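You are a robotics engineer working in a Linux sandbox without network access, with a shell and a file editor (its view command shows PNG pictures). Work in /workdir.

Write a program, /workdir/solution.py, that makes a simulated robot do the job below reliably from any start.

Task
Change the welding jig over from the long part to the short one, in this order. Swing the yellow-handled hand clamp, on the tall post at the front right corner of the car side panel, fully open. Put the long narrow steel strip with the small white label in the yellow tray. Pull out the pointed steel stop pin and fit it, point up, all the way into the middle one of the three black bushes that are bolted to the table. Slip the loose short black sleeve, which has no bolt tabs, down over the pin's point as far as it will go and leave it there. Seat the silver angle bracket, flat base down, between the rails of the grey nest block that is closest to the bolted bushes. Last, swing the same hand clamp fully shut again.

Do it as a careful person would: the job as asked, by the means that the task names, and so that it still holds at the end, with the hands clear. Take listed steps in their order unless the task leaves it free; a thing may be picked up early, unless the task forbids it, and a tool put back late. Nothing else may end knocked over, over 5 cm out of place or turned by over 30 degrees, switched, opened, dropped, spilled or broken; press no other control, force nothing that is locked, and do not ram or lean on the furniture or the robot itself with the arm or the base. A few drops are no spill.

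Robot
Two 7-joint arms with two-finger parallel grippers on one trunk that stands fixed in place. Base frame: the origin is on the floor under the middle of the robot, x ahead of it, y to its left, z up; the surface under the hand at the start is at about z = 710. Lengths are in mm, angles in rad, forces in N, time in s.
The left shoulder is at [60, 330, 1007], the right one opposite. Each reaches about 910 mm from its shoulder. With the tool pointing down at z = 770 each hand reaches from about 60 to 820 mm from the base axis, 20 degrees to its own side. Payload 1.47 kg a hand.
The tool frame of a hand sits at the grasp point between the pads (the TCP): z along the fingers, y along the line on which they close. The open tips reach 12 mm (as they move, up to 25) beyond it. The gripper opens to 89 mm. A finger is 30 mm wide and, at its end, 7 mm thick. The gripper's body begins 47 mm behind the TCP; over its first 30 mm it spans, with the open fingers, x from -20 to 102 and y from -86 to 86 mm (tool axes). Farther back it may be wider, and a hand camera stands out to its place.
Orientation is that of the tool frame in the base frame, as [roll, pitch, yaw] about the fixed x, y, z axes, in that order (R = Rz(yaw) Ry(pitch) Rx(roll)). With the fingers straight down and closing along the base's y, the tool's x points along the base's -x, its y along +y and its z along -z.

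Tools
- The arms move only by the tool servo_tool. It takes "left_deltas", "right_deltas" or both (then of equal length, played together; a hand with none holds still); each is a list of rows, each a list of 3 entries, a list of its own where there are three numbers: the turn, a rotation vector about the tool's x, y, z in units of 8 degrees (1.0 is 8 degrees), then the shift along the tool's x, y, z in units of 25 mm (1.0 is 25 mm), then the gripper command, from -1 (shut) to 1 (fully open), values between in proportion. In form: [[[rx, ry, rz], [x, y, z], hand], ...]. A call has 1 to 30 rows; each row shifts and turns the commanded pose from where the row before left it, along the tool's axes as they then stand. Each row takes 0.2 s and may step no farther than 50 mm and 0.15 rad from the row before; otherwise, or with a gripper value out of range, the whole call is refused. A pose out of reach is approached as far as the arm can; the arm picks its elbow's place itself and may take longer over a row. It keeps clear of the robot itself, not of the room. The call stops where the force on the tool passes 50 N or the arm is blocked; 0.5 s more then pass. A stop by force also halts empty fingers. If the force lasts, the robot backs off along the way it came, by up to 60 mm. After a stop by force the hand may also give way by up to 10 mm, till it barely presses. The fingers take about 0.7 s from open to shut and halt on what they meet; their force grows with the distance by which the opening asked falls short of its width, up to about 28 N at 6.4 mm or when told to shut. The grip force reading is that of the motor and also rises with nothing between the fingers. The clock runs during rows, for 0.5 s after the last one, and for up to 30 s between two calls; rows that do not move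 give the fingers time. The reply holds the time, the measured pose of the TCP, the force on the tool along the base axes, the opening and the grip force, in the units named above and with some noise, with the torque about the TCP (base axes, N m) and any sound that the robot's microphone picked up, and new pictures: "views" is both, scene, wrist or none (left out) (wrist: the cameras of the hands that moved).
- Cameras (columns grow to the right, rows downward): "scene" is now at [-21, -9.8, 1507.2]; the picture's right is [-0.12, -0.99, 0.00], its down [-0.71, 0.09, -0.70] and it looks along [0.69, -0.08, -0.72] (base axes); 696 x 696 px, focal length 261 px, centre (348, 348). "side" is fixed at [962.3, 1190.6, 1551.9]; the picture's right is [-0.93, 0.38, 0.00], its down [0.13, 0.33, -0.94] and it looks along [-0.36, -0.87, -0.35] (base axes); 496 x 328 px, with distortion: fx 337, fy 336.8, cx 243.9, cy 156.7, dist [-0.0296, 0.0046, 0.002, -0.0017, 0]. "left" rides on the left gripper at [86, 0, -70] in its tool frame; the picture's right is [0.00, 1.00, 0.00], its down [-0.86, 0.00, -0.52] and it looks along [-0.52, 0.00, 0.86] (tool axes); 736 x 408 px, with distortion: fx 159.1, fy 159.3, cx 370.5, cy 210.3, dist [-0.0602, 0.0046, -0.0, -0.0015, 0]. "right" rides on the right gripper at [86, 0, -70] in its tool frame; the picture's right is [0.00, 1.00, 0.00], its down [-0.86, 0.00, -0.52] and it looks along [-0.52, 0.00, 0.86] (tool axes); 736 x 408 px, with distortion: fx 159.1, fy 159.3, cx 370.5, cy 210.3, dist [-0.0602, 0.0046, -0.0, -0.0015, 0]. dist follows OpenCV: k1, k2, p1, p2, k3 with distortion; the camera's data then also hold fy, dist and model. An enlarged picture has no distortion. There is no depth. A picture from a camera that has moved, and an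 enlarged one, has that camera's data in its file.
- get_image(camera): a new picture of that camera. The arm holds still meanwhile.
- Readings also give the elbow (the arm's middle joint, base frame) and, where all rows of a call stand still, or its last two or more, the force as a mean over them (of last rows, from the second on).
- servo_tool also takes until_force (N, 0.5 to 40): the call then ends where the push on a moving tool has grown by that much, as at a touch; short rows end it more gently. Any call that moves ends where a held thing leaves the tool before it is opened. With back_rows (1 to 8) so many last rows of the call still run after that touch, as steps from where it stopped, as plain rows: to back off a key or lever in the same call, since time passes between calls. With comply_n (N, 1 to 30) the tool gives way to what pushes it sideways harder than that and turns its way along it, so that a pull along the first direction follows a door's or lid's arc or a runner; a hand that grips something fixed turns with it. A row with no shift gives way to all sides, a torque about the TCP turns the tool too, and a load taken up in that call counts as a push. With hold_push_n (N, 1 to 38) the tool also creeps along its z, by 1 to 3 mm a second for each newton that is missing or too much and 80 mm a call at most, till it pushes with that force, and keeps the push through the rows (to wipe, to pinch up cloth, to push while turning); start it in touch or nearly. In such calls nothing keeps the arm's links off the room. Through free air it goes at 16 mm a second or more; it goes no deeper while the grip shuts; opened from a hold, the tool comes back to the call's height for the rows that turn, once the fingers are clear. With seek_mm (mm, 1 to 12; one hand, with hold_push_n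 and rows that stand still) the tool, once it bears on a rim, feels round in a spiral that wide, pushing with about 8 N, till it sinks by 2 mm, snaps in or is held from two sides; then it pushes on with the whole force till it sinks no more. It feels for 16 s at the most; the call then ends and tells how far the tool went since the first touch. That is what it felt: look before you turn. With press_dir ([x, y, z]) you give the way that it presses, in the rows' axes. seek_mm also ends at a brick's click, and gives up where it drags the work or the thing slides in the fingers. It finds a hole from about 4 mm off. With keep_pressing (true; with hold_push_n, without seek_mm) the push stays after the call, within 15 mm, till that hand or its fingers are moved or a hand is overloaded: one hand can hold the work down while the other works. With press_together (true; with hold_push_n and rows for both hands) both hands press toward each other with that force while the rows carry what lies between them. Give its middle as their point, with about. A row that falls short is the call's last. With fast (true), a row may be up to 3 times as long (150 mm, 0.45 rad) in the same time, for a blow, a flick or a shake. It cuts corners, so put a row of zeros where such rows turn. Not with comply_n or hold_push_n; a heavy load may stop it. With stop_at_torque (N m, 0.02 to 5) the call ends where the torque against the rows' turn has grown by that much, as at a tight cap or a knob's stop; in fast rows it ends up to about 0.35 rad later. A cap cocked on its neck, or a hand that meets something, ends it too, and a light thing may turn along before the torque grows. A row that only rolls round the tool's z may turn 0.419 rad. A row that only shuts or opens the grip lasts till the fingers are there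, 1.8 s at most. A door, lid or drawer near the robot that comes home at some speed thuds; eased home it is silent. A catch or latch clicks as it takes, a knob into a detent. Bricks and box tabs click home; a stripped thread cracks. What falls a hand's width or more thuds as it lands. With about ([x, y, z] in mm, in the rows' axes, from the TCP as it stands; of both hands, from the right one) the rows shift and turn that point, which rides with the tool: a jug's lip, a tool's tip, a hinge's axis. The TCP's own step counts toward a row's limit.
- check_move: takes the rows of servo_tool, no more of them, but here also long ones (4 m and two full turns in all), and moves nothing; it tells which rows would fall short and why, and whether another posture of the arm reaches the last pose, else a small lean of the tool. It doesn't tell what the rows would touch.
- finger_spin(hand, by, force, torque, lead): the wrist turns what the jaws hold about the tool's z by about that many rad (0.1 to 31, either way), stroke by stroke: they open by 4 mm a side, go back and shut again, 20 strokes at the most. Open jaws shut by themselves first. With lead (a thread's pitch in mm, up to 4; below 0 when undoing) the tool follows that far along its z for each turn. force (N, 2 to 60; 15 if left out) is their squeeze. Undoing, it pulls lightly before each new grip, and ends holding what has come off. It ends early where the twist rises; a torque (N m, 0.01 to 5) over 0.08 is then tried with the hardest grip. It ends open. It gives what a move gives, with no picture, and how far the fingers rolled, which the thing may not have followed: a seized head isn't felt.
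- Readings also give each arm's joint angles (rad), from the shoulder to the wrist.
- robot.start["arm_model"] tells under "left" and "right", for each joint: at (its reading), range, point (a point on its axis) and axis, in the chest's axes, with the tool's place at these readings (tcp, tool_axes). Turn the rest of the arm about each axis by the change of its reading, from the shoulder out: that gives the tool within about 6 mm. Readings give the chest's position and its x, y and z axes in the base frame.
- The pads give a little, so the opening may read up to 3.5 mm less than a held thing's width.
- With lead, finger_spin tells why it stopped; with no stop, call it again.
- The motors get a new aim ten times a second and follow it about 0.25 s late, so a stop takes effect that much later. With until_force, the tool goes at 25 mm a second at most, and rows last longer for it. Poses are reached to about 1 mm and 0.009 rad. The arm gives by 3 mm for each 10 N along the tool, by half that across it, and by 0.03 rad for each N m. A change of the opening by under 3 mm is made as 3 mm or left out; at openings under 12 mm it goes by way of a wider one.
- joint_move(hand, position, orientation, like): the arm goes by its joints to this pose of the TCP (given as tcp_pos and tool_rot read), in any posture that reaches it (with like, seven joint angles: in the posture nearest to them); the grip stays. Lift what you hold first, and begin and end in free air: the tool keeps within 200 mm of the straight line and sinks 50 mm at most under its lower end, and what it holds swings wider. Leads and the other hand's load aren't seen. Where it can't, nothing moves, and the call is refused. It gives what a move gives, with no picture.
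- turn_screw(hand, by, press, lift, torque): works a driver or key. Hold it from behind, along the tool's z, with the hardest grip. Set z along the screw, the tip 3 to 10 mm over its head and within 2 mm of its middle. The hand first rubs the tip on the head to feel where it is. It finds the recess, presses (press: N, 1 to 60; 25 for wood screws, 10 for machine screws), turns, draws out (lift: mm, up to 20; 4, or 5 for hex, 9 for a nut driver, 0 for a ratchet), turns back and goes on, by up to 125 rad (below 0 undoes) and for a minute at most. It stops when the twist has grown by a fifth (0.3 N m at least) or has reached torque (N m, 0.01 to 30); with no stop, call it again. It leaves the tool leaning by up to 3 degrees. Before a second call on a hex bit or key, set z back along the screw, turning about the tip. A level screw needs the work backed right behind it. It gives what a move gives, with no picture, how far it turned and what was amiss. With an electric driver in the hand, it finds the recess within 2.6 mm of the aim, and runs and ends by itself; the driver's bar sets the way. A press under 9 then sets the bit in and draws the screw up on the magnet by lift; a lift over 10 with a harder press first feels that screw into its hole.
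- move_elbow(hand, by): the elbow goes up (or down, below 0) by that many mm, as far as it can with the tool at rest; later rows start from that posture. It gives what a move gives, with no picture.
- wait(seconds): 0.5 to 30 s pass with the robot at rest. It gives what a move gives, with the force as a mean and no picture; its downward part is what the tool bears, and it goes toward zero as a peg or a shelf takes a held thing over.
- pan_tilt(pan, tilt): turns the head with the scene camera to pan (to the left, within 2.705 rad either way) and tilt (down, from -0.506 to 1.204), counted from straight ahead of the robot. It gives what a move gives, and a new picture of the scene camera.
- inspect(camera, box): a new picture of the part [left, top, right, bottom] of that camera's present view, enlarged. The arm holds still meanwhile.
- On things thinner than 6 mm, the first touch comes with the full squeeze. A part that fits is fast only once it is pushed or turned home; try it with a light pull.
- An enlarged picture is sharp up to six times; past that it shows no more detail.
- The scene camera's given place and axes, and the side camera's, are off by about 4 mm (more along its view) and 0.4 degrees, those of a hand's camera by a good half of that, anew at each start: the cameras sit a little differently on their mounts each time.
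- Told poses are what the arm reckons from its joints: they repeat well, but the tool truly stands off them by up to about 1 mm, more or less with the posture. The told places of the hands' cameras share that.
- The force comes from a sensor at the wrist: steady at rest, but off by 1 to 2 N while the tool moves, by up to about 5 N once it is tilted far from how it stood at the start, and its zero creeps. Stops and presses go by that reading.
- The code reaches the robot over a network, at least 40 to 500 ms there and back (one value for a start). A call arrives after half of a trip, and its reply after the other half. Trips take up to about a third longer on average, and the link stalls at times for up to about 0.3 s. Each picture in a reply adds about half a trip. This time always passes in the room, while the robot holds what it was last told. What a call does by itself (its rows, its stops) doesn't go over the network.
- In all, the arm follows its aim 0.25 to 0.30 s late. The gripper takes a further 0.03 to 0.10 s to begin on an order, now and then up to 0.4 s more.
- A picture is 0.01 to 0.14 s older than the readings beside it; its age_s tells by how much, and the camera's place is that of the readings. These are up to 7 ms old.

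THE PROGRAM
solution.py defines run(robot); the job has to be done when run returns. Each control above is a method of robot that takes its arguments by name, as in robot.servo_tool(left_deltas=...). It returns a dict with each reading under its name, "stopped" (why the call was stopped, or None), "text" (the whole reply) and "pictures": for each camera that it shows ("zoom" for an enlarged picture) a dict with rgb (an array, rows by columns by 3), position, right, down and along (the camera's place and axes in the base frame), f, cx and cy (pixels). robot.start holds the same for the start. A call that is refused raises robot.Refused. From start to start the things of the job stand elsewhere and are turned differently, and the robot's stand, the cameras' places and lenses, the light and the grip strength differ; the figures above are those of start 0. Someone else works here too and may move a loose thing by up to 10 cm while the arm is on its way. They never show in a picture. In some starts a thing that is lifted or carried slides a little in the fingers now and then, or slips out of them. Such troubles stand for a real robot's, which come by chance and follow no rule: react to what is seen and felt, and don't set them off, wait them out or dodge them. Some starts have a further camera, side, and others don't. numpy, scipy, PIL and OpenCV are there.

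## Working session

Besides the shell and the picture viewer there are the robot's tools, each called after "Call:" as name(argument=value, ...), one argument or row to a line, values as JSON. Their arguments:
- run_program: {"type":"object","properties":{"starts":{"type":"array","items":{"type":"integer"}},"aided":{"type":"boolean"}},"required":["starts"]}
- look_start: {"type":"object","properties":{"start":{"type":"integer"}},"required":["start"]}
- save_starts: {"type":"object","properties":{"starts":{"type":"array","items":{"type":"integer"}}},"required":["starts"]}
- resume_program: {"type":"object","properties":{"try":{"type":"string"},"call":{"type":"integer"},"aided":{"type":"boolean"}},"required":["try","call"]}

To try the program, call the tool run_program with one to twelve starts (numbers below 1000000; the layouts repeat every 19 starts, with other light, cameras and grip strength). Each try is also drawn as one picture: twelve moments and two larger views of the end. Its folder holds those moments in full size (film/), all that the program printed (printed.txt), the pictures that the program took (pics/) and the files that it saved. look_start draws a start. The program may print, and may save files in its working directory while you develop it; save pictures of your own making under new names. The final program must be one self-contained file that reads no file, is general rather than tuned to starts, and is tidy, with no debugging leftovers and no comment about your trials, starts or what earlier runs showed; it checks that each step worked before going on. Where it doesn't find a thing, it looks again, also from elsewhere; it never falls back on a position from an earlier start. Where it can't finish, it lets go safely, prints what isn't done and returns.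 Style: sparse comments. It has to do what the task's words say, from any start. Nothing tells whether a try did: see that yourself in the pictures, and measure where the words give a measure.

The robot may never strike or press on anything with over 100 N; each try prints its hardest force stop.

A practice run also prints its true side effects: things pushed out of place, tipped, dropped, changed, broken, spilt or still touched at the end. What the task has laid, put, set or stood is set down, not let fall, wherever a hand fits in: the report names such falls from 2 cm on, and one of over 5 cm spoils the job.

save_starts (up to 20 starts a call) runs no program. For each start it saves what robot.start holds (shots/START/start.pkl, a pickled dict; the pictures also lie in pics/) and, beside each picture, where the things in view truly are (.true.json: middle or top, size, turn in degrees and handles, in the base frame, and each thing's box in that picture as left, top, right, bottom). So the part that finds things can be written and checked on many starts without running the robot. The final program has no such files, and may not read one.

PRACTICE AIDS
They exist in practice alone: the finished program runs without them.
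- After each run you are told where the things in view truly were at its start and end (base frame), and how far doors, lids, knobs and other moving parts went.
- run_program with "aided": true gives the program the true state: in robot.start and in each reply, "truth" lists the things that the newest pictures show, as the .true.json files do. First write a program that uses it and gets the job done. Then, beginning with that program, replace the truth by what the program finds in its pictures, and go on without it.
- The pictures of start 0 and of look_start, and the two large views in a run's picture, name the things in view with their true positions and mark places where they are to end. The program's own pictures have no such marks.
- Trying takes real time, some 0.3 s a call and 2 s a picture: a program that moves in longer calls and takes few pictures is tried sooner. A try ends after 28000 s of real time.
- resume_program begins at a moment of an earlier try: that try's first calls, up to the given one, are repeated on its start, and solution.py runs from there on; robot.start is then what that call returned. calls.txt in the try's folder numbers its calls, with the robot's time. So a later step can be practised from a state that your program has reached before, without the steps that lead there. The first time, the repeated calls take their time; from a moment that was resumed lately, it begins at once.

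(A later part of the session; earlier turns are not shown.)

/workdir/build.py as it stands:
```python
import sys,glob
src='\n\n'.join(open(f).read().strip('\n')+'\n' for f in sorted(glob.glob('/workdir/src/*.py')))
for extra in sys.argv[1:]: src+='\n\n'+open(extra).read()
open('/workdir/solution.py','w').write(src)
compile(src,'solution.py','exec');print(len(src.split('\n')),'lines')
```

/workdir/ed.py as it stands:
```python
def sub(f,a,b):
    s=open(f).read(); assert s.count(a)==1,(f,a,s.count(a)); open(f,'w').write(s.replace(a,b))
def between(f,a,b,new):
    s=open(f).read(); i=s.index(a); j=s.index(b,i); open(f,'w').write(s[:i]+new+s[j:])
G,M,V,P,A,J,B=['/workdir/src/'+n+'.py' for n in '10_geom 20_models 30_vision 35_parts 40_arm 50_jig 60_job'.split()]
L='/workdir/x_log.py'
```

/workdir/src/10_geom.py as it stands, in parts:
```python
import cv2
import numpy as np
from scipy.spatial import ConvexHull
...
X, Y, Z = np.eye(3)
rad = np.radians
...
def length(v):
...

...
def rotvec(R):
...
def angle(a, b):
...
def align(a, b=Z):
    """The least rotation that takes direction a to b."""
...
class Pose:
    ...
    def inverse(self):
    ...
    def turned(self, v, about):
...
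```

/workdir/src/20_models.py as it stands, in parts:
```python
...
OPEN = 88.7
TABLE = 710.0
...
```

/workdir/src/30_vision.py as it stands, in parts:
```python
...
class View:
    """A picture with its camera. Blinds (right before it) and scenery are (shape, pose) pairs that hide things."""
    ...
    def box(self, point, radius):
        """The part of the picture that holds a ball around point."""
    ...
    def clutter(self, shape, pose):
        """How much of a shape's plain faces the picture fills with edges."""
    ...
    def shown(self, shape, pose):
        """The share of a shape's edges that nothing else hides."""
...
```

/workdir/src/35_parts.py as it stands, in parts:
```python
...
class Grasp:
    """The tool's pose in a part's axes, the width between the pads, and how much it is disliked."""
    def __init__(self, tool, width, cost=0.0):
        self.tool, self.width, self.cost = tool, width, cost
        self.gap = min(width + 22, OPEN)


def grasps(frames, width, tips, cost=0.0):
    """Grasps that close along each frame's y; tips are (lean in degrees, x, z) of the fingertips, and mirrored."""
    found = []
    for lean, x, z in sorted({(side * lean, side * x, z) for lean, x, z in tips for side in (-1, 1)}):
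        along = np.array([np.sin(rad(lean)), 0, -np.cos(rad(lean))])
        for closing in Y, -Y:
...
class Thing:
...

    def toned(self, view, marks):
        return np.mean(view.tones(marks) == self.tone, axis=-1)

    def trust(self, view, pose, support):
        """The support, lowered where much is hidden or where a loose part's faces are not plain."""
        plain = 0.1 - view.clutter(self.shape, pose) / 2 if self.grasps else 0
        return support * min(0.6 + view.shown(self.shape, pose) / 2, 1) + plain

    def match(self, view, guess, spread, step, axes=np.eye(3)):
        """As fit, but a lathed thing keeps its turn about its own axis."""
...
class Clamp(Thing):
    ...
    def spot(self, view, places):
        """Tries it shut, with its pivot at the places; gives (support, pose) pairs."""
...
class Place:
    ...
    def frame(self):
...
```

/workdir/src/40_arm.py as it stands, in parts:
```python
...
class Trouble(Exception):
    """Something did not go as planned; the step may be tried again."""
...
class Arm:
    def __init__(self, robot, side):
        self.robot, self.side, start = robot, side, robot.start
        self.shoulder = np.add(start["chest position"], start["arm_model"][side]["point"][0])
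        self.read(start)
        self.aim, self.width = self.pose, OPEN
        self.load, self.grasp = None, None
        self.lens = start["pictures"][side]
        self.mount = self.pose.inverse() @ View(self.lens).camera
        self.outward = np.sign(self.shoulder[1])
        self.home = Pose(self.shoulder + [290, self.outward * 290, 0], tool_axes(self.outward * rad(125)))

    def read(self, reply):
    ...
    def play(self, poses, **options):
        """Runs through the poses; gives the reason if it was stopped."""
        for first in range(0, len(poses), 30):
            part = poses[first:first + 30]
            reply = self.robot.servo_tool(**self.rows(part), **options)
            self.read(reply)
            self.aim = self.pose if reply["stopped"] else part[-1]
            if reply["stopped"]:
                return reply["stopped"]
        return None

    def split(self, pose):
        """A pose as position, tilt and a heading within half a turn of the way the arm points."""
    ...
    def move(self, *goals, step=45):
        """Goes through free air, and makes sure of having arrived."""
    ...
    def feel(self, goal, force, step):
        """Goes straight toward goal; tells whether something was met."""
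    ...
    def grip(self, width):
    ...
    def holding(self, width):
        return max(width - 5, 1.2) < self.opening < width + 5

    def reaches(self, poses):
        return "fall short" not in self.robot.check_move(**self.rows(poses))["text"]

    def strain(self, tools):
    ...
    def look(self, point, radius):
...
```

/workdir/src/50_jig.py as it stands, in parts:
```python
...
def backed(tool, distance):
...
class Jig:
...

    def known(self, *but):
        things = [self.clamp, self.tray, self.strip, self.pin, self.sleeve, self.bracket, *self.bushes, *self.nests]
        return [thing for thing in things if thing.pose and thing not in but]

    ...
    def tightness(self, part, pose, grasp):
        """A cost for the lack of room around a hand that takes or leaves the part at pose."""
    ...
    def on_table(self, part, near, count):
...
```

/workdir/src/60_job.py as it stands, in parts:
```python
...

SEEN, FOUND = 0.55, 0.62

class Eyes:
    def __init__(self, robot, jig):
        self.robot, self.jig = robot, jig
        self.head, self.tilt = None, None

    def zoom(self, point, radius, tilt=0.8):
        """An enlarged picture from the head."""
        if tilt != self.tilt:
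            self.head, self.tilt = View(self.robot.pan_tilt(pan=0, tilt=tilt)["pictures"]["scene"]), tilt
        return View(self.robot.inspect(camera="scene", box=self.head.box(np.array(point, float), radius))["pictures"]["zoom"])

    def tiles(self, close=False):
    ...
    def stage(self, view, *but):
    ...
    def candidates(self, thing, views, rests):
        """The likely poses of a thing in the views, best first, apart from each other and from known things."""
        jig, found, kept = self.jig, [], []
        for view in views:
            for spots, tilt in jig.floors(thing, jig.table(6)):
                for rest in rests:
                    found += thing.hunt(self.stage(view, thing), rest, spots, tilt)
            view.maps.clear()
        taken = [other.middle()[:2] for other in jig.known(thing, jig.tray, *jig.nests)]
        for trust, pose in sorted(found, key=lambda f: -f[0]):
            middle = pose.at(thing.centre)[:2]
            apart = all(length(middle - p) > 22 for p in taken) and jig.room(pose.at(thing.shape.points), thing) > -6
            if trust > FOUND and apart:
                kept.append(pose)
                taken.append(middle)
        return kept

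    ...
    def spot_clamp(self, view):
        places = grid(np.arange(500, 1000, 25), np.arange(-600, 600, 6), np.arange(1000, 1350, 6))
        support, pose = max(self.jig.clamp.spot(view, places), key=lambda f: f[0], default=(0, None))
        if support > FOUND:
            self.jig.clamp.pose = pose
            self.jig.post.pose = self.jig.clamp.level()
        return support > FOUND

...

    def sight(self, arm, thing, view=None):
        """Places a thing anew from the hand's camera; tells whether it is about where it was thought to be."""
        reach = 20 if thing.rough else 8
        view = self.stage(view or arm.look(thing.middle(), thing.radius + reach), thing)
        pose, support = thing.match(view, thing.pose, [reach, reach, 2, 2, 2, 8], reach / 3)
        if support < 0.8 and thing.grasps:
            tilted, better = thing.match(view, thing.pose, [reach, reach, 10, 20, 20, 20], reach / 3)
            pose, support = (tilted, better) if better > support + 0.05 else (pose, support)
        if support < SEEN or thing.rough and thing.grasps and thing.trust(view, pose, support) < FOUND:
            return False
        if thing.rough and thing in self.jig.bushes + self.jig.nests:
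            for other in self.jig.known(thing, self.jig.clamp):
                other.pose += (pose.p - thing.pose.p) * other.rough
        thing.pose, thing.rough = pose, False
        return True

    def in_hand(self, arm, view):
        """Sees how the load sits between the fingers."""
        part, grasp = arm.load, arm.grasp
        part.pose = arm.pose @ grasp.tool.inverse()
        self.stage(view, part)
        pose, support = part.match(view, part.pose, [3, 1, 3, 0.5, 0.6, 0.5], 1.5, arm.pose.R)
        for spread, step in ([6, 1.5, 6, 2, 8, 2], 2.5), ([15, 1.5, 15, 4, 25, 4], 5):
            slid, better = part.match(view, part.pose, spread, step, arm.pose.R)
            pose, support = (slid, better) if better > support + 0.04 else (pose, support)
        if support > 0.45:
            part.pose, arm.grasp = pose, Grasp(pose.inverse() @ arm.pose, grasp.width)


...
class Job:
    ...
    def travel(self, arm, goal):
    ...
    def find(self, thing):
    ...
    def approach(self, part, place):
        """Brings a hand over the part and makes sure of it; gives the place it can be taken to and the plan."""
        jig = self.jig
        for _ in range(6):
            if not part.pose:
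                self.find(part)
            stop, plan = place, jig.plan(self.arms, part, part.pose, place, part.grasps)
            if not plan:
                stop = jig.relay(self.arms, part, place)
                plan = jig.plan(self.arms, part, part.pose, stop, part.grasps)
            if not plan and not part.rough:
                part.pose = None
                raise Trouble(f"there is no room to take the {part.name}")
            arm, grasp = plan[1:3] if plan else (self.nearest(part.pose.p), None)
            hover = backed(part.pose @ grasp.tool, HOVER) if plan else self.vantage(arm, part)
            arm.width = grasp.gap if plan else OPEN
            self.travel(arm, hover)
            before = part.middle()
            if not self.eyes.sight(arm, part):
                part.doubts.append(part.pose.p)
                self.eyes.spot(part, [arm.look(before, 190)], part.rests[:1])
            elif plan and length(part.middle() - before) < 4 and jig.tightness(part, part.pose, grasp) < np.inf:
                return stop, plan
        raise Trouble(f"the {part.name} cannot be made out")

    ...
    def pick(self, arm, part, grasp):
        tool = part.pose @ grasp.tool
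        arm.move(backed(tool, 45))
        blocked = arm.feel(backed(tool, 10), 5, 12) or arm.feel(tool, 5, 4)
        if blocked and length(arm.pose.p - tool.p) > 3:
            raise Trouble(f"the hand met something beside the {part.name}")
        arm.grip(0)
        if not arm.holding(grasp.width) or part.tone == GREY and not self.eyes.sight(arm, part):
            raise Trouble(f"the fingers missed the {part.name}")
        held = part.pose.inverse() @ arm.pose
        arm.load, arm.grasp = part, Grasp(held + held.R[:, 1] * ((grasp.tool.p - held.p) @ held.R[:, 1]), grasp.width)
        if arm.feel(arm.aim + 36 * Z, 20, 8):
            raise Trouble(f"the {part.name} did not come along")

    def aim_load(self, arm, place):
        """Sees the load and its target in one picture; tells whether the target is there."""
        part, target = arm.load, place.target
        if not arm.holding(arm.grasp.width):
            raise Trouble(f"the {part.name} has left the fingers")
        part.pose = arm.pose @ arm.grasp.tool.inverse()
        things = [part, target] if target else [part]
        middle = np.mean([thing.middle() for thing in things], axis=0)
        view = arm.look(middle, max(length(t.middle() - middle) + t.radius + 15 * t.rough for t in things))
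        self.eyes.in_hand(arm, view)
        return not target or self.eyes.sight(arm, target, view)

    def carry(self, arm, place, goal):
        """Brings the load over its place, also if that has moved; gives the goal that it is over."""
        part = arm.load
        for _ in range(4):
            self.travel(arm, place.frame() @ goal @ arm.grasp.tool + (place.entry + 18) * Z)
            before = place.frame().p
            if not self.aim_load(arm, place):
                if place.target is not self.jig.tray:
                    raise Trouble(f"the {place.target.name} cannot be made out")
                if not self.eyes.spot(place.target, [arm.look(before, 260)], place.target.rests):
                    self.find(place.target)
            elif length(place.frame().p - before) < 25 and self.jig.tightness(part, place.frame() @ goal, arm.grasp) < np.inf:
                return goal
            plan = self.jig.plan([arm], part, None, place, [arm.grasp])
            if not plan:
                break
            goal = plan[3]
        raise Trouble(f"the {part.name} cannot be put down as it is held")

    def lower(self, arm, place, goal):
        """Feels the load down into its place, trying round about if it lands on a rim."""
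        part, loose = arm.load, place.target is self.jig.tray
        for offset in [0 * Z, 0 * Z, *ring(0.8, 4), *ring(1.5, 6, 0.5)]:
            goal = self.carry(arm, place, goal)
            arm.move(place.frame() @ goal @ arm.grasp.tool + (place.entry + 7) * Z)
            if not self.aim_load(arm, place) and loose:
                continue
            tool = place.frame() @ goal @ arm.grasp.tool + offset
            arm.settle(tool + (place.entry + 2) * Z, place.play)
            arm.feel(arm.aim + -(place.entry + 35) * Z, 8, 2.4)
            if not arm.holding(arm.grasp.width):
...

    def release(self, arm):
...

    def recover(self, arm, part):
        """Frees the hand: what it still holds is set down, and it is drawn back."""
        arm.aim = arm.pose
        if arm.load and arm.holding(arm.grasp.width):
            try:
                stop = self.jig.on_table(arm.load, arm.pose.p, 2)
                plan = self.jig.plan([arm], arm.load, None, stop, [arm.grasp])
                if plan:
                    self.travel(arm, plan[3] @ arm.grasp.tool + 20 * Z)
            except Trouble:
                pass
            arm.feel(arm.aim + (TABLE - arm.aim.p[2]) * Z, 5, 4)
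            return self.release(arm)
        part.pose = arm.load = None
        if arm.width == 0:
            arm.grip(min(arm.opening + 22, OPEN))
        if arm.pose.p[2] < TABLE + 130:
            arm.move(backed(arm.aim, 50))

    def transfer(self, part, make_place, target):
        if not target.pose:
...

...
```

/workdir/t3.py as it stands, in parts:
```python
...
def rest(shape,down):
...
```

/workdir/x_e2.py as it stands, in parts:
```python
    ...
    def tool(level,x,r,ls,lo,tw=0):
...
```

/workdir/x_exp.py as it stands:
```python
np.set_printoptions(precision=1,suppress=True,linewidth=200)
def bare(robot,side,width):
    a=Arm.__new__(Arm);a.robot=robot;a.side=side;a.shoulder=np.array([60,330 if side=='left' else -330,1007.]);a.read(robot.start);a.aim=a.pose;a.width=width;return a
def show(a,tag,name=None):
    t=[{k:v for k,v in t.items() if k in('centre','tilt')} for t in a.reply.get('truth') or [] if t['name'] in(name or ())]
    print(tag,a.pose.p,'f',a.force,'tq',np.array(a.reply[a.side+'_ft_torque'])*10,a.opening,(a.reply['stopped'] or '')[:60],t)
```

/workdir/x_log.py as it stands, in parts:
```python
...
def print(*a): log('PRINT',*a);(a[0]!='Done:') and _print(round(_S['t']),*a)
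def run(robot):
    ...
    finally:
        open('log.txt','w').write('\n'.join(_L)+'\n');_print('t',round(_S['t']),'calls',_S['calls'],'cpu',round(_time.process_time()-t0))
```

```bash
cd /workdir && python3 - <<'E'
from ed import *
sub(P,'''        plain = 0.1 - view.clutter(self.shape, pose) / 2 if self.grasps else 0
        return support * min(0.6 + view.shown(self.shape, pose) / 2, 1) + plain
''','''        clutter = view.clutter(self.shape, pose) if self.grasps else 0
        return support * min(0.6 + view.shown(self.shape, pose) / 2, 1) - clutter / 2
''')
sub(P,'''    def toned(self, view, marks):''','''    def levelled(self):
        """Its pose with a slight tilt taken out."""
        up = min((self.pose.R @ rest.R[2] for rest in self.rests), key=lambda up: angle(up, Z))
        pose = self.pose.turned(rotvec(align(up)), self.middle()) if angle(up, Z) < rad(3) else self.pose
        return pose if self.grasps else pose + (TABLE - self.low[2] - pose.p[2]) * Z

    def toned(self, view, marks):''')
sub(B,'SEEN, FOUND = 0.55, 0.62','SEEN, SURE = 0.52, 0.62')
s=open(B).read()
s=s.replace('trust > FOUND','trust > SEEN').replace('support > FOUND','support > SURE');open(B,'w').write(s)
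sub(B,'''        self.head, self.tilt = None, None
''','''        self.head, self.tilt, self.bias = None, None, np.zeros(3)
''')
sub(B,'''        return View(self.robot.inspect(camera="scene", box=self.head.box(np.array(point, float), radius))["pictures"]["zoom"])
''','''        view = View(self.robot.inspect(camera="scene", box=self.head.box(np.array(point, float), radius))["pictures"]["zoom"])
        view.camera += self.bias
        return view
''')
between(B,'    def sight(self, arm','    def in_hand(self','''    def sight(self, arm, thing, view=None):
        """Places a thing anew from the hand's camera; tells whether it is about where it was thought to be."""
        reach = 20 if thing.rough else 8
        view = self.stage(view or arm.look(thing.middle(), thing.radius + reach), thing)
        rise, tilt = (2, 2) if thing.grasps else (0.3, 0.01)
        pose, support = thing.match(view, thing.levelled(), [reach, reach, rise, tilt, tilt, 8], reach / 3)
        if support < 0.8 and thing.grasps:
            tilted, better = thing.match(view, thing.pose, [reach, reach, 10, 20, 20, 20], reach / 3)
            pose, support = (tilted, better) if better > support + 0.05 else (pose, support)
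        if (thing.trust(view, pose, support) if thing.rough and thing.grasps else support) < SEEN:
            return False
        if thing.rough and thing in self.jig.fixed():
            shift = (pose.p - thing.pose.p) * [1, 1, 0]
            self.bias += shift
            for other in self.jig.known(thing, self.jig.clamp):
                other.pose += shift * other.rough
        thing.pose, thing.rough = pose, False
        return True

''')
sub(J,'''    def known(self, *but):
        things = [self.clamp, self.tray, self.strip, self.pin, self.sleeve, self.bracket, *self.bushes, *self.nests]''','''    def fixed(self):
        return self.bushes + self.nests

    def known(self, *but):
        things = [self.clamp, self.tray, self.strip, self.pin, self.sleeve, self.bracket, *self.fixed()]''')
sub(B,'''[3, 1, 3, 0.5, 0.6, 0.5], 1.5, arm.pose.R)
        for spread, step in ([6, 1.5, 6, 2, 8, 2], 2.5), ([15''','''[3, 1, 3, 0.15, 0.6, 0.05], 1.5, arm.pose.R)
        for spread, step in ([6, 1.5, 6, 0.3, 8, 0.1], 2.5), ([15''')
sub(B,'''            before = part.middle()
            if not self.eyes.sight(arm, part):''','''            before = part.middle()
            for fixture in jig.fixed():
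                if fixture.rough and length((fixture.pose.p - before)[:2]) < 60:
                    self.eyes.sight(arm, fixture)
            if not self.eyes.sight(arm, part):''')
sub(B,'''        held = part.pose.inverse() @ arm.pose
        arm.load, arm.grasp = part, Grasp(held + held.R[:, 1] * ((grasp.tool.p - held.p) @ held.R[:, 1]), grasp.width)
''','''        arm.load, arm.grasp = part, grasp.squared(part.pose.inverse() @ arm.pose)
''')
sub(P,'''        self.gap = min(width + 22, OPEN)
''','''        self.gap = min(width + 22, OPEN)

    def squared(self, tool):
        """The grasp as it turns out from that tool pose, once the pads have centred and lined up the part."""
        closing = self.tool.R[:, 1]
        centred = tool.p + closing * ((self.tool.p - tool.p) @ closing)
        return Grasp(Pose(centred, align(tool.R[:, 1], closing) @ tool.R), self.width)
''')
between(B,'    def aim_load(self','    def lower(self','''    def aim_load(self, arm, place):
        """Sees the load and its target in one picture; tells whether the target is there."""
        part, target = arm.load, place.target
        if not arm.holding(arm.grasp.width):
            raise Trouble(f"the {part.name} has left the fingers")
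        part.pose = arm.pose @ arm.grasp.tool.inverse()
        things = [part, target] if target else [part]
        middle = np.mean([thing.middle() for thing in things], axis=0)
        view = arm.look(middle, max(length(t.middle() - middle) + t.radius + 15 * t.rough for t in things))
        self.eyes.in_hand(arm, view)
        return not target or self.eyes.sight(arm, target, view) or target in self.jig.fixed()

    def carry(self, arm, place, goal):
        """Brings the load over its place, also if that has moved; gives the goal that it is over."""
        part = arm.load
        for _ in range(4):
            self.travel(arm, place.frame() @ goal @ arm.grasp.tool + (place.entry + 18) * Z)
            before = place.frame().p
            if not self.aim_load(arm, place):
                if not self.eyes.spot(place.target, [arm.look(before, 260)], place.target.rests):
                    self.find(place.target)
            elif length(place.frame().p - before) < 25 and self.jig.tightness(part, place.frame() @ goal, arm.grasp) < np.inf:
                return goal
            plan = self.jig.plan([arm], part, None, place, [arm.grasp])
            if not plan:
                break
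            goal = plan[3]
        raise Trouble(f"the {part.name} cannot be put down as it is held")

''')
sub(B,'''            if not self.aim_load(arm, place) and loose:''','''            if not self.aim_load(arm, place):''')
between(B,'    def recover(self','    def transfer(self','''    def recover(self, arm, part):
        """Frees the hand: what it still holds is set down, and it is drawn back."""
        arm.aim = arm.pose
        if arm.loaded():
            plan = self.jig.plan([arm], part, None, self.jig.on_table(part, arm.pose.p, 2), [arm.grasp])
            with suppress(Trouble):
                if plan:
                    self.travel(arm, plan[3] @ arm.grasp.tool + 20 * Z)
        if arm.loaded():
            arm.feel(arm.aim + (TABLE - arm.aim.p[2]) * Z, 5, 4)
            return self.release(arm)
        part.pose = arm.load = None
        if arm.width == 0:
            arm.grip(min(arm.opening + 22, OPEN))
        if arm.pose.p[2] < TABLE + 130:
            arm.move(backed(arm.aim, 50))

''')
sub(G,'import cv2\n','from contextlib import suppress\n\nimport cv2\n')
sub(A,'''        return max(width - 5, 1.2) < self.opening < width + 5
''','''        return max(width - 5, 1.2) < self.opening < width + 5

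    def loaded(self):
        return self.load is not None and not self.slipped and self.holding(self.grasp.width)
''')
sub(A,'''        self.load, self.grasp = None, None
''','''        self.load, self.grasp, self.slipped = None, None, False
''')
sub(A,'''            if reply["stopped"]:
                return''','''            if reply["stopped"]:
                self.slipped |= "left the tool" in reply["stopped"]
                return''')
sub(B,'''        arm.load, arm.grasp = part, grasp.squared(part.pose.inverse() @ arm.pose)
''','''        arm.load, arm.grasp, arm.slipped = part, grasp.squared(part.pose.inverse() @ arm.pose), False
''')
s=open(B).read();s=s.replace('if not arm.holding(arm.grasp.width):','if not arm.loaded():');open(B,'w').write(s)
sub(L,"'cpu',round(_time.process_time()-t0))","'cpu',round(_time.process_time()-t0),'MB',__import__('resource').getrusage(0).ru_maxrss//1024)")
E
grep -E "#18[1-3] " runs/018_start7/log.txt | cut -c1-200 | tail -4; grep -n -E "feel 8 True" runs/018_start10/log.txt runs/018_start2/log.txt runs/018_start15/log.txt | cut -c1-140 | grep -E "\-4[0-9]\.|\-38\."
cat > x_e1.py <<'E'
def run(robot):
    a=bare(robot,'left',0);show(a,'start',['gusset bracket']);t0=a.reply['t']
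    a.play([a.aim]*2,hold_push_n=9,seek_mm=3,press_dir=list(-Z@a.aim.R));show(a,'seek',['gusset bracket']);print(a.reply['t']-t0,a.reply['stopped'],[l for l in a.reply['text'].split('\n') if 'seek' in l or 'felt' in l or 'touch' in l])
    a.aim=a.pose;a.grip(25);show(a,'open',['gusset bracket']);a.move(backed(a.aim,60))
E
python3 build.py x_exp.py x_e1.py
```

```text
 383.9 #181 plan bracket (0.4, 'left', 'w', 2.9, 'lean', 7, 'head', -89, '->', 3, 1)
 388.8 #182    STOP servo_tool stopped in row 13 (left hand): the held thing left the tool; the commanded pose is now the measured one
 388.8 #182 travel TROUBLE the left hand did not get there (stopped in row 13 (left hand): the held thing left the tool; the commanded pose is now the measured one)
 394.2 #183 feel 5 True left [ -0.3   0.5 -25.4] f [ 0.  -0.2 -0.3] tq [0.3 0.2 0.3]
runs/018_start10/log.txt:82: 250.0 #121 feel 8 True left [ -0.4   0.8 -46. ] f [ 1.  -0.2  0.3] tq [-0.5  0.9  0.2]
runs/018_start2/log.txt:82: 265.9 #112 feel 8 True left [ -0.2  -1.4 -48.1] f [-1.1  1.3  3.3] tq [-2.1 -2.7  0.2]
runs/018_start2/log.txt:88: 289.9 #125 feel 8 True left [ -1.8   0.5 -46.4] f [-0.8  0.5  0.4] tq [-1.1 -1.5 -0.2]
runs/018_start2/log.txt:94: 303.4 #133 feel 8 True left [ -1.4  -0.1 -45.8] f [-1.   0.9  1.2] tq [-1.  -2.  -0.1]
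runs/018_start2/log.txt:100: 316.2 #141 feel 8 True left [  0.1   0.1 -44.6] f [-0.9  0.5 -1.4] tq [-0.6 -1.3  0. ]
runs/018_start15/log.txt:82: 229.7 #114 feel 8 True left [  0.   -0.3 -44. ] f [-0.8 -0.1  0.9] tq [ 0.1 -0.7 -0.1]
runs/018_start15/log.txt:94: 262.7 #134 feel 8 True left [ -0.4   0.7 -43.9] f [-1.1 -0.5  1.1] tq [ 0.9 -1.1  0. ]
1395 linesgrep: warning: stray \ before -
```

```bash
cd /workdir && ls && wc -l src/*.py && cat src/10_geom.py src/20*.py
```

```text
__pycache__
build.py
dev.py
devv.py
ed.py
m1.json
m1.py
m1b.json
m1b.py
m1c.json
m1c.py
m2.json
m2.py
m3.json
m3.py
m4.json
m4.py
m5.json
m5.py
m6.py
m7.py
m8.py
m9.json
m9.py
mont.py
p.out
p1.py
pics
runs
shots
solution.py
src
st.py
start0
t1.py
t10.py
t11.py
t12.py
t2.py
t3.py
t4.py
t5.py
t6.py
t7.py
t8.out
t8.pkl
t8.py
t8b.py
t9.py
v
x_e1.py
x_e2.py
x_exp.py
x_log.py
x_survey.py
  169 src/10_geom.py
  109 src/20_models.py
  202 src/30_vision.py
  206 src/35_parts.py
  146 src/40_arm.py
  123 src/50_jig.py
  415 src/60_job.py
 1370 total
from contextlib import suppress

import cv2
import numpy as np
from scipy.spatial import ConvexHull
from scipy.spatial.transform import Rotation

X, Y, Z = np.eye(3)
rad = np.radians


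# ---------------------------------------------------------------- geometry

def unit(v):
    v = np.asarray(v, float)
    return v / (np.linalg.norm(v, axis=-1, keepdims=True) + 1e-12)


def length(v):
    return float(np.linalg.norm(v))


def turn(v):
    return Rotation.from_rotvec(v).as_matrix()


def rotvec(R):
    return Rotation.from_matrix(R).as_rotvec()


def azimuth(v):
    return float(np.arctan2(v[1], v[0]))


def angle(a, b):
    return float(np.arccos(np.clip(unit(a) @ unit(b), -1, 1)))


def align(a, b=Z):
    """The least rotation that takes direction a to b."""
    return turn(unit(np.cross(a, b) + 1e-9 * X) * angle(a, b))


def grid(*axes):
    return np.stack(np.meshgrid(*axes, indexing="ij"), -1).reshape(-1, len(axes)).astype(float)


class Pose:
    def __init__(self, p=(0, 0, 0), R=np.eye(3)):
        self.p, self.R = np.array(p, float), np.array(R, float)

    def __matmul__(self, other):
        return Pose(self.at(other.p), self.R @ other.R)

    def __add__(self, shift):
        return Pose(self.p + shift, self.R)

    def at(self, points):
        return np.asarray(points, float) @ self.R.T + self.p

    def local(self, points):
        return (np.asarray(points, float) - self.p) @ self.R

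    def inverse(self):
        return Pose(self.local([0, 0, 0]), self.R.T)

    def turned(self, v, about):
        R = turn(v)
        return Pose(about + R @ (self.p - about), R @ self.R)


def ring(radius, count, phase=0.0):
    a = phase + np.arange(count) * 2 * np.pi / count
    return radius * np.c_[np.cos(a), np.sin(a), np.zeros(count)]


class Shape:
    """A part as convex solids, which hide things, and edge samples, which are sought in pictures."""

    def __init__(self, spacing=2.3):
        self.spacing = spacing
        self.solids, self.hulls, self.cones = [], [], []
        self.points, self.tangents = np.zeros((0, 3)), np.zeros((0, 3))

    def mark(self, points, tangents):
        self.points = np.vstack([self.points, points])
        self.tangents = np.vstack([self.tangents, np.broadcast_to(unit(tangents), points.shape)])

    def samples(self, a, b):
        count = int(length(b - a) / self.spacing) + 1
        return a + (np.arange(count)[:, None] + 0.5) / count * (b - a)

    def outline(self, corners, closed=True):
        corners = np.array(corners, float)
        for a, b in zip(corners if closed else corners[:-1], np.roll(corners, -1, 0)):
            self.mark(self.samples(a, b), b - a)
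        return self

    def circle(self, radius, z, frame=Pose()):
        points = ring(radius, int(2 * np.pi * radius / self.spacing) + 6)
        self.mark(frame.at(points + z * Z), np.cross(Z, points) @ frame.R.T)
        return self

    def solid(self, corners):
        self.solids.append(np.unique(ConvexHull(corners).equations.round(5), axis=0))
        self.hulls.append(corners)
        return self

    def prism(self, base, rise):
        base = np.array(base, float)
        self.outline(base).outline(base + rise)
        for corner in base:
            self.outline([corner, corner + rise], closed=False)
        return self.solid(np.vstack([base, base + rise]))

    def box(self, xs, ys, zs):
        base = [(xs[i], ys[j], zs[0]) for i, j in ((0, 0), (1, 0), (1, 1), (0, 1))]
        return self.prism(base, Z * (zs[1] - zs[0]))

    def lathe(self, profile, frame=Pose(), smooth=()):
        """A turned solid from (radius, z) pairs; those listed in smooth make no edge."""
        for i, (radius, z) in enumerate(profile):
            if i not in smooth:
                self.circle(radius, z, frame)
        self.cones += [(frame, *a, *b) for a, b in zip(profile, profile[1:])]
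        return self.solid(frame.at(np.vstack([ring(radius, 20) + z * Z for radius, z in profile])))

    def without_seams(self):
        side = unit(np.cross(self.tangents, [0.3, 0.5, 0.8]))
        other = np.cross(self.tangents, side)
        filled = sum(self.distance(self.points + c * side + s * other) < 0 for c, s, _ in ring(0.3, 24, 0.1))
        edge = (filled != 12) & (filled != 24)
        self.points, self.tangents = self.points[edge], self.tangents[edge]
        return self

    def distance(self, points):
        """About how far the points lie outside; below zero within."""
        return np.min([(points @ s[:, :3].T + s[:, 3]).max(-1) for s in self.solids], axis=0)

    def corners(self):
        return np.vstack(self.hulls)

    def hides(self, points, eye, margin=-0.12):
        hidden = np.zeros(len(points), bool)
        for s in self.solids:
            start = points @ s[:, :3].T + s[:, 3] - margin
            slope = (eye - points) @ s[:, :3].T + 1e-9
            cross = -start / slope
            enter = np.where(slope < 0, cross, 0).max(1)
            leave = np.where(slope > 0, cross, 1).min(1)
            hidden |= np.maximum(enter, 0) < np.minimum(leave, 1)
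        return hidden

    def edges(self, eye):
        """The edge samples and silhouettes that show from eye, in the part's own axes."""
        points, tangents = [self.points], [self.tangents]
        for frame, r0, z0, r1, z1 in self.cones:
            e = frame.local(eye)
            reach = (r0 + (r1 - r0) * (e[2] - z0) / (z1 - z0)) / (length(e[:2]) + 1e-9)
            for sign in (-1, 1) if abs(reach) < 1 else ():
                out = ring(1, 1, azimuth(e) + sign * np.arccos(reach))[0]
                a, b = frame.at([r0 * out + z0 * Z, r1 * out + z1 * Z])
                points.append(self.samples(a, b))
                tangents.append(np.tile(unit(b - a), (len(points[-1]), 1)))
        points, tangents = np.vstack(points), np.vstack(tangents)
        shown = ~self.hides(points, eye) & (np.abs(np.sum(unit(eye - points) * tangents, 1)) < 0.97)
        return points[shown], tangents[shown]


# ---------------------------------------------------------------- shapes of the hand and the jig

OPEN = 88.7
TABLE = 710.0
SLEEVE_SEAT = 65.0
HANDLE_LEAN, HANDLE_SWING = rad(19), rad(75)


def finger_reach(opening):
    return float(np.interp(opening, [0, 22, 44, 58, OPEN], [24.5, 25.3, 23.6, 21.5, 12]))


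def fingers(opening):
    """What the hand hides from its own camera."""
    shape, tip, inner = Shape(200), finger_reach(opening) - 0.8, opening / 2
    for side in (-1, 1):
        shape.box((-14.5, 14.5), (side * inner, side * (inner + 9.5)), (tip - 45, tip))
        shape.box((-17, 17), (side * min(inner, 22), side * (inner + 30)), (-60, tip - 38))
    return shape.box((-36, 36), (-45, 45), (-75, -49))


def hand_points(opening):
    """Points on the fingers, and on the rest of the hand and wrist."""
    tip, inner = finger_reach(opening), opening / 2
    across = np.outer([-1, 1], inner + np.array([0, 4.2, 8.5])).ravel()
    blades = grid(np.linspace(-15, 15, 7), across, [tip, tip - 10, tip - 20, tip - 30])
    body = [grid([-17, 17], [-inner - 38, -inner - 20, inner + 20, inner + 38], [tip - 45, -50]),
            grid([-35, -12, 12, 35], [-45, -22, 0, 22, 45], [-47]), grid([58, 80, 102], [-25, 0, 25], [-47, -85]),
            grid([-62], [-25, 0, 25], [-80, -110]), *(ring(55, 8) - z * Z for z in range(150, 400, 50))]
    return blades, np.vstack(body)


def finger_edges():
    shape = Shape(1.0)
    for line in [((14.5, 47, 11.2), (14.5, 51.5, 11.2)), ((14.5, 52.6, 9.4), (14.6, 52.6, -5.1)),
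                 ((14.6, 53.5, -7.6), (14.7, 53.5, -26.6)), ((11.5, 44.35, 10.2), (-11, 44.35, 10)),
                 ((-13.9, 44.35, 6.2), (-13.7, 44.35, -22.8))]:
        shape.outline(line, closed=False).outline(np.multiply(line, [1, -1, 1]), closed=False)
    return shape


def sleeve_shape():
    return Shape().lathe([(19.8, 0.5), (19.8, 29.5)]).circle(9.5, 30).circle(8.5, 29).circle(9.5, 0).circle(8.5, 1)


def bush_shape():
    shape = sleeve_shape()
    for side in (-1, 1):
        shape.box((side * 19, side * 35), (-10, 10), (0.5, 6)).lathe([(4.7, 6), (4.7, 10.5)], Pose([side * 28, 0, 0]))
    return shape


def pin_shape():
    shape = Shape(1.6).lathe([(8, 0), (8, 30)]).lathe([(13, 30), (13, 36)])
    return shape.lathe([(9, 36), (9, 64), (3, 80)], smooth=(1,))


def nest_shape():
    """The origin is the middle of the pocket's floor."""
    shape = Shape(3).box((-59, 59), (-49.2, 49.2), (-30, 0))
    shape.box((-29.3, 29.3), (26.1, 40), (0, 12)).box((-29.3, 29.3), (-40, -26.4), (0, 8.5))
    for side in (-1, 1):
        shape.box((side * 41.15, side * 55.15), (-29.3, 29.3), (0, 12))
        for y in (-40.4, 40.4):
            shape.lathe([(5.15, 0), (5.15, 4.8)], Pose([side * 48.9, y, 0]))
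    return shape


def strip_shape():
    shape = Shape().box((-49.8, 47.4), (-15.9, 15.9), (0, 2.8)).box((47.4, 49.8), (-15.9, 15.9), (0, 23.9))
    return shape.without_seams().outline([(-40.8, -7, 2.8), (-18.8, -7, 2.8), (-18.8, 7, 2.8), (-40.8, 7, 2.8)])


def bracket_shape():
    shape = Shape().box((-39.5, 39.5), (-24.2, 22.5), (0, 3.2)).box((-39.9, 39.9), (22.5, 24.4), (0, 36))
    shape.box((-24.8, 24.8), (21, 22.5), (15.3, 21.9))
    hexagon = ring(1, 6, rad(-15.5))
    for side in (-1, 1):
        shape.prism([(side * 40, 22, 3.2), (side * 40, 22, 32.1), (side * 40, -12, 3.2)], -2.1 * side * X)
        shape.prism(7.55 * hexagon + [side * 20, -3, 3.2], 5.1 * Z)
    return shape.without_seams().outline(3.9 * hexagon + [-20, -3, 8.3]).outline(3.9 * hexagon + [20, -3, 8.3])


def tray_shape():
    shape = Shape(5).box((-66, 66), (-96.7, 96.7), (0, 3.5))
    for side in (-1, 1):
        shape.box((side * 66, side * 69), (-99.7, 99.7), (0, 35.5))
        shape.box((-66, 66), (side * 96.7, side * 99.7), (0, 35.5))
        shape.box((side * 69, side * 76), (-80, 80), (32, 35.4))
    return shape.without_seams()


def handle_shape(spacing=1.5):
    cap = [(13.7 * np.cos(a), 13.7 * np.sin(a)) for a in rad([0, 28, 55, 80])]
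    return Shape(spacing).lathe([(r, 104 - z) for r, z in cap[::-1]] + [(r, 179.5 + z) for r, z in cap], smooth=range(8))


def clamp_shape():
    """The origin is the pivot, y runs along the axle and z along the handle."""
    shape = handle_shape(3).box((-6.7, 6.7), (-9.7, 9.7), (25, 93))
    axle = Pose(R=turn(-np.pi / 2 * X))
    for side in (-1, 1):
        shape.lathe([(39, side * 16.2), (39, side * 29.8)], axle).lathe([(15.5, side * 29.8), (15.5, side * 43)], axle)
    return shape.solid(axle.at(np.vstack([ring(28, 12) + 16 * Z, ring(28, 12) - 16 * Z])))


def post_shape():
    """The room to leave for the clamp's post and the panel behind it."""
    return Shape(2000).box((-70, 70), (-70, 70), (-600, -10)).box((40, 900), (-100, 1500), (-600, 0))
```

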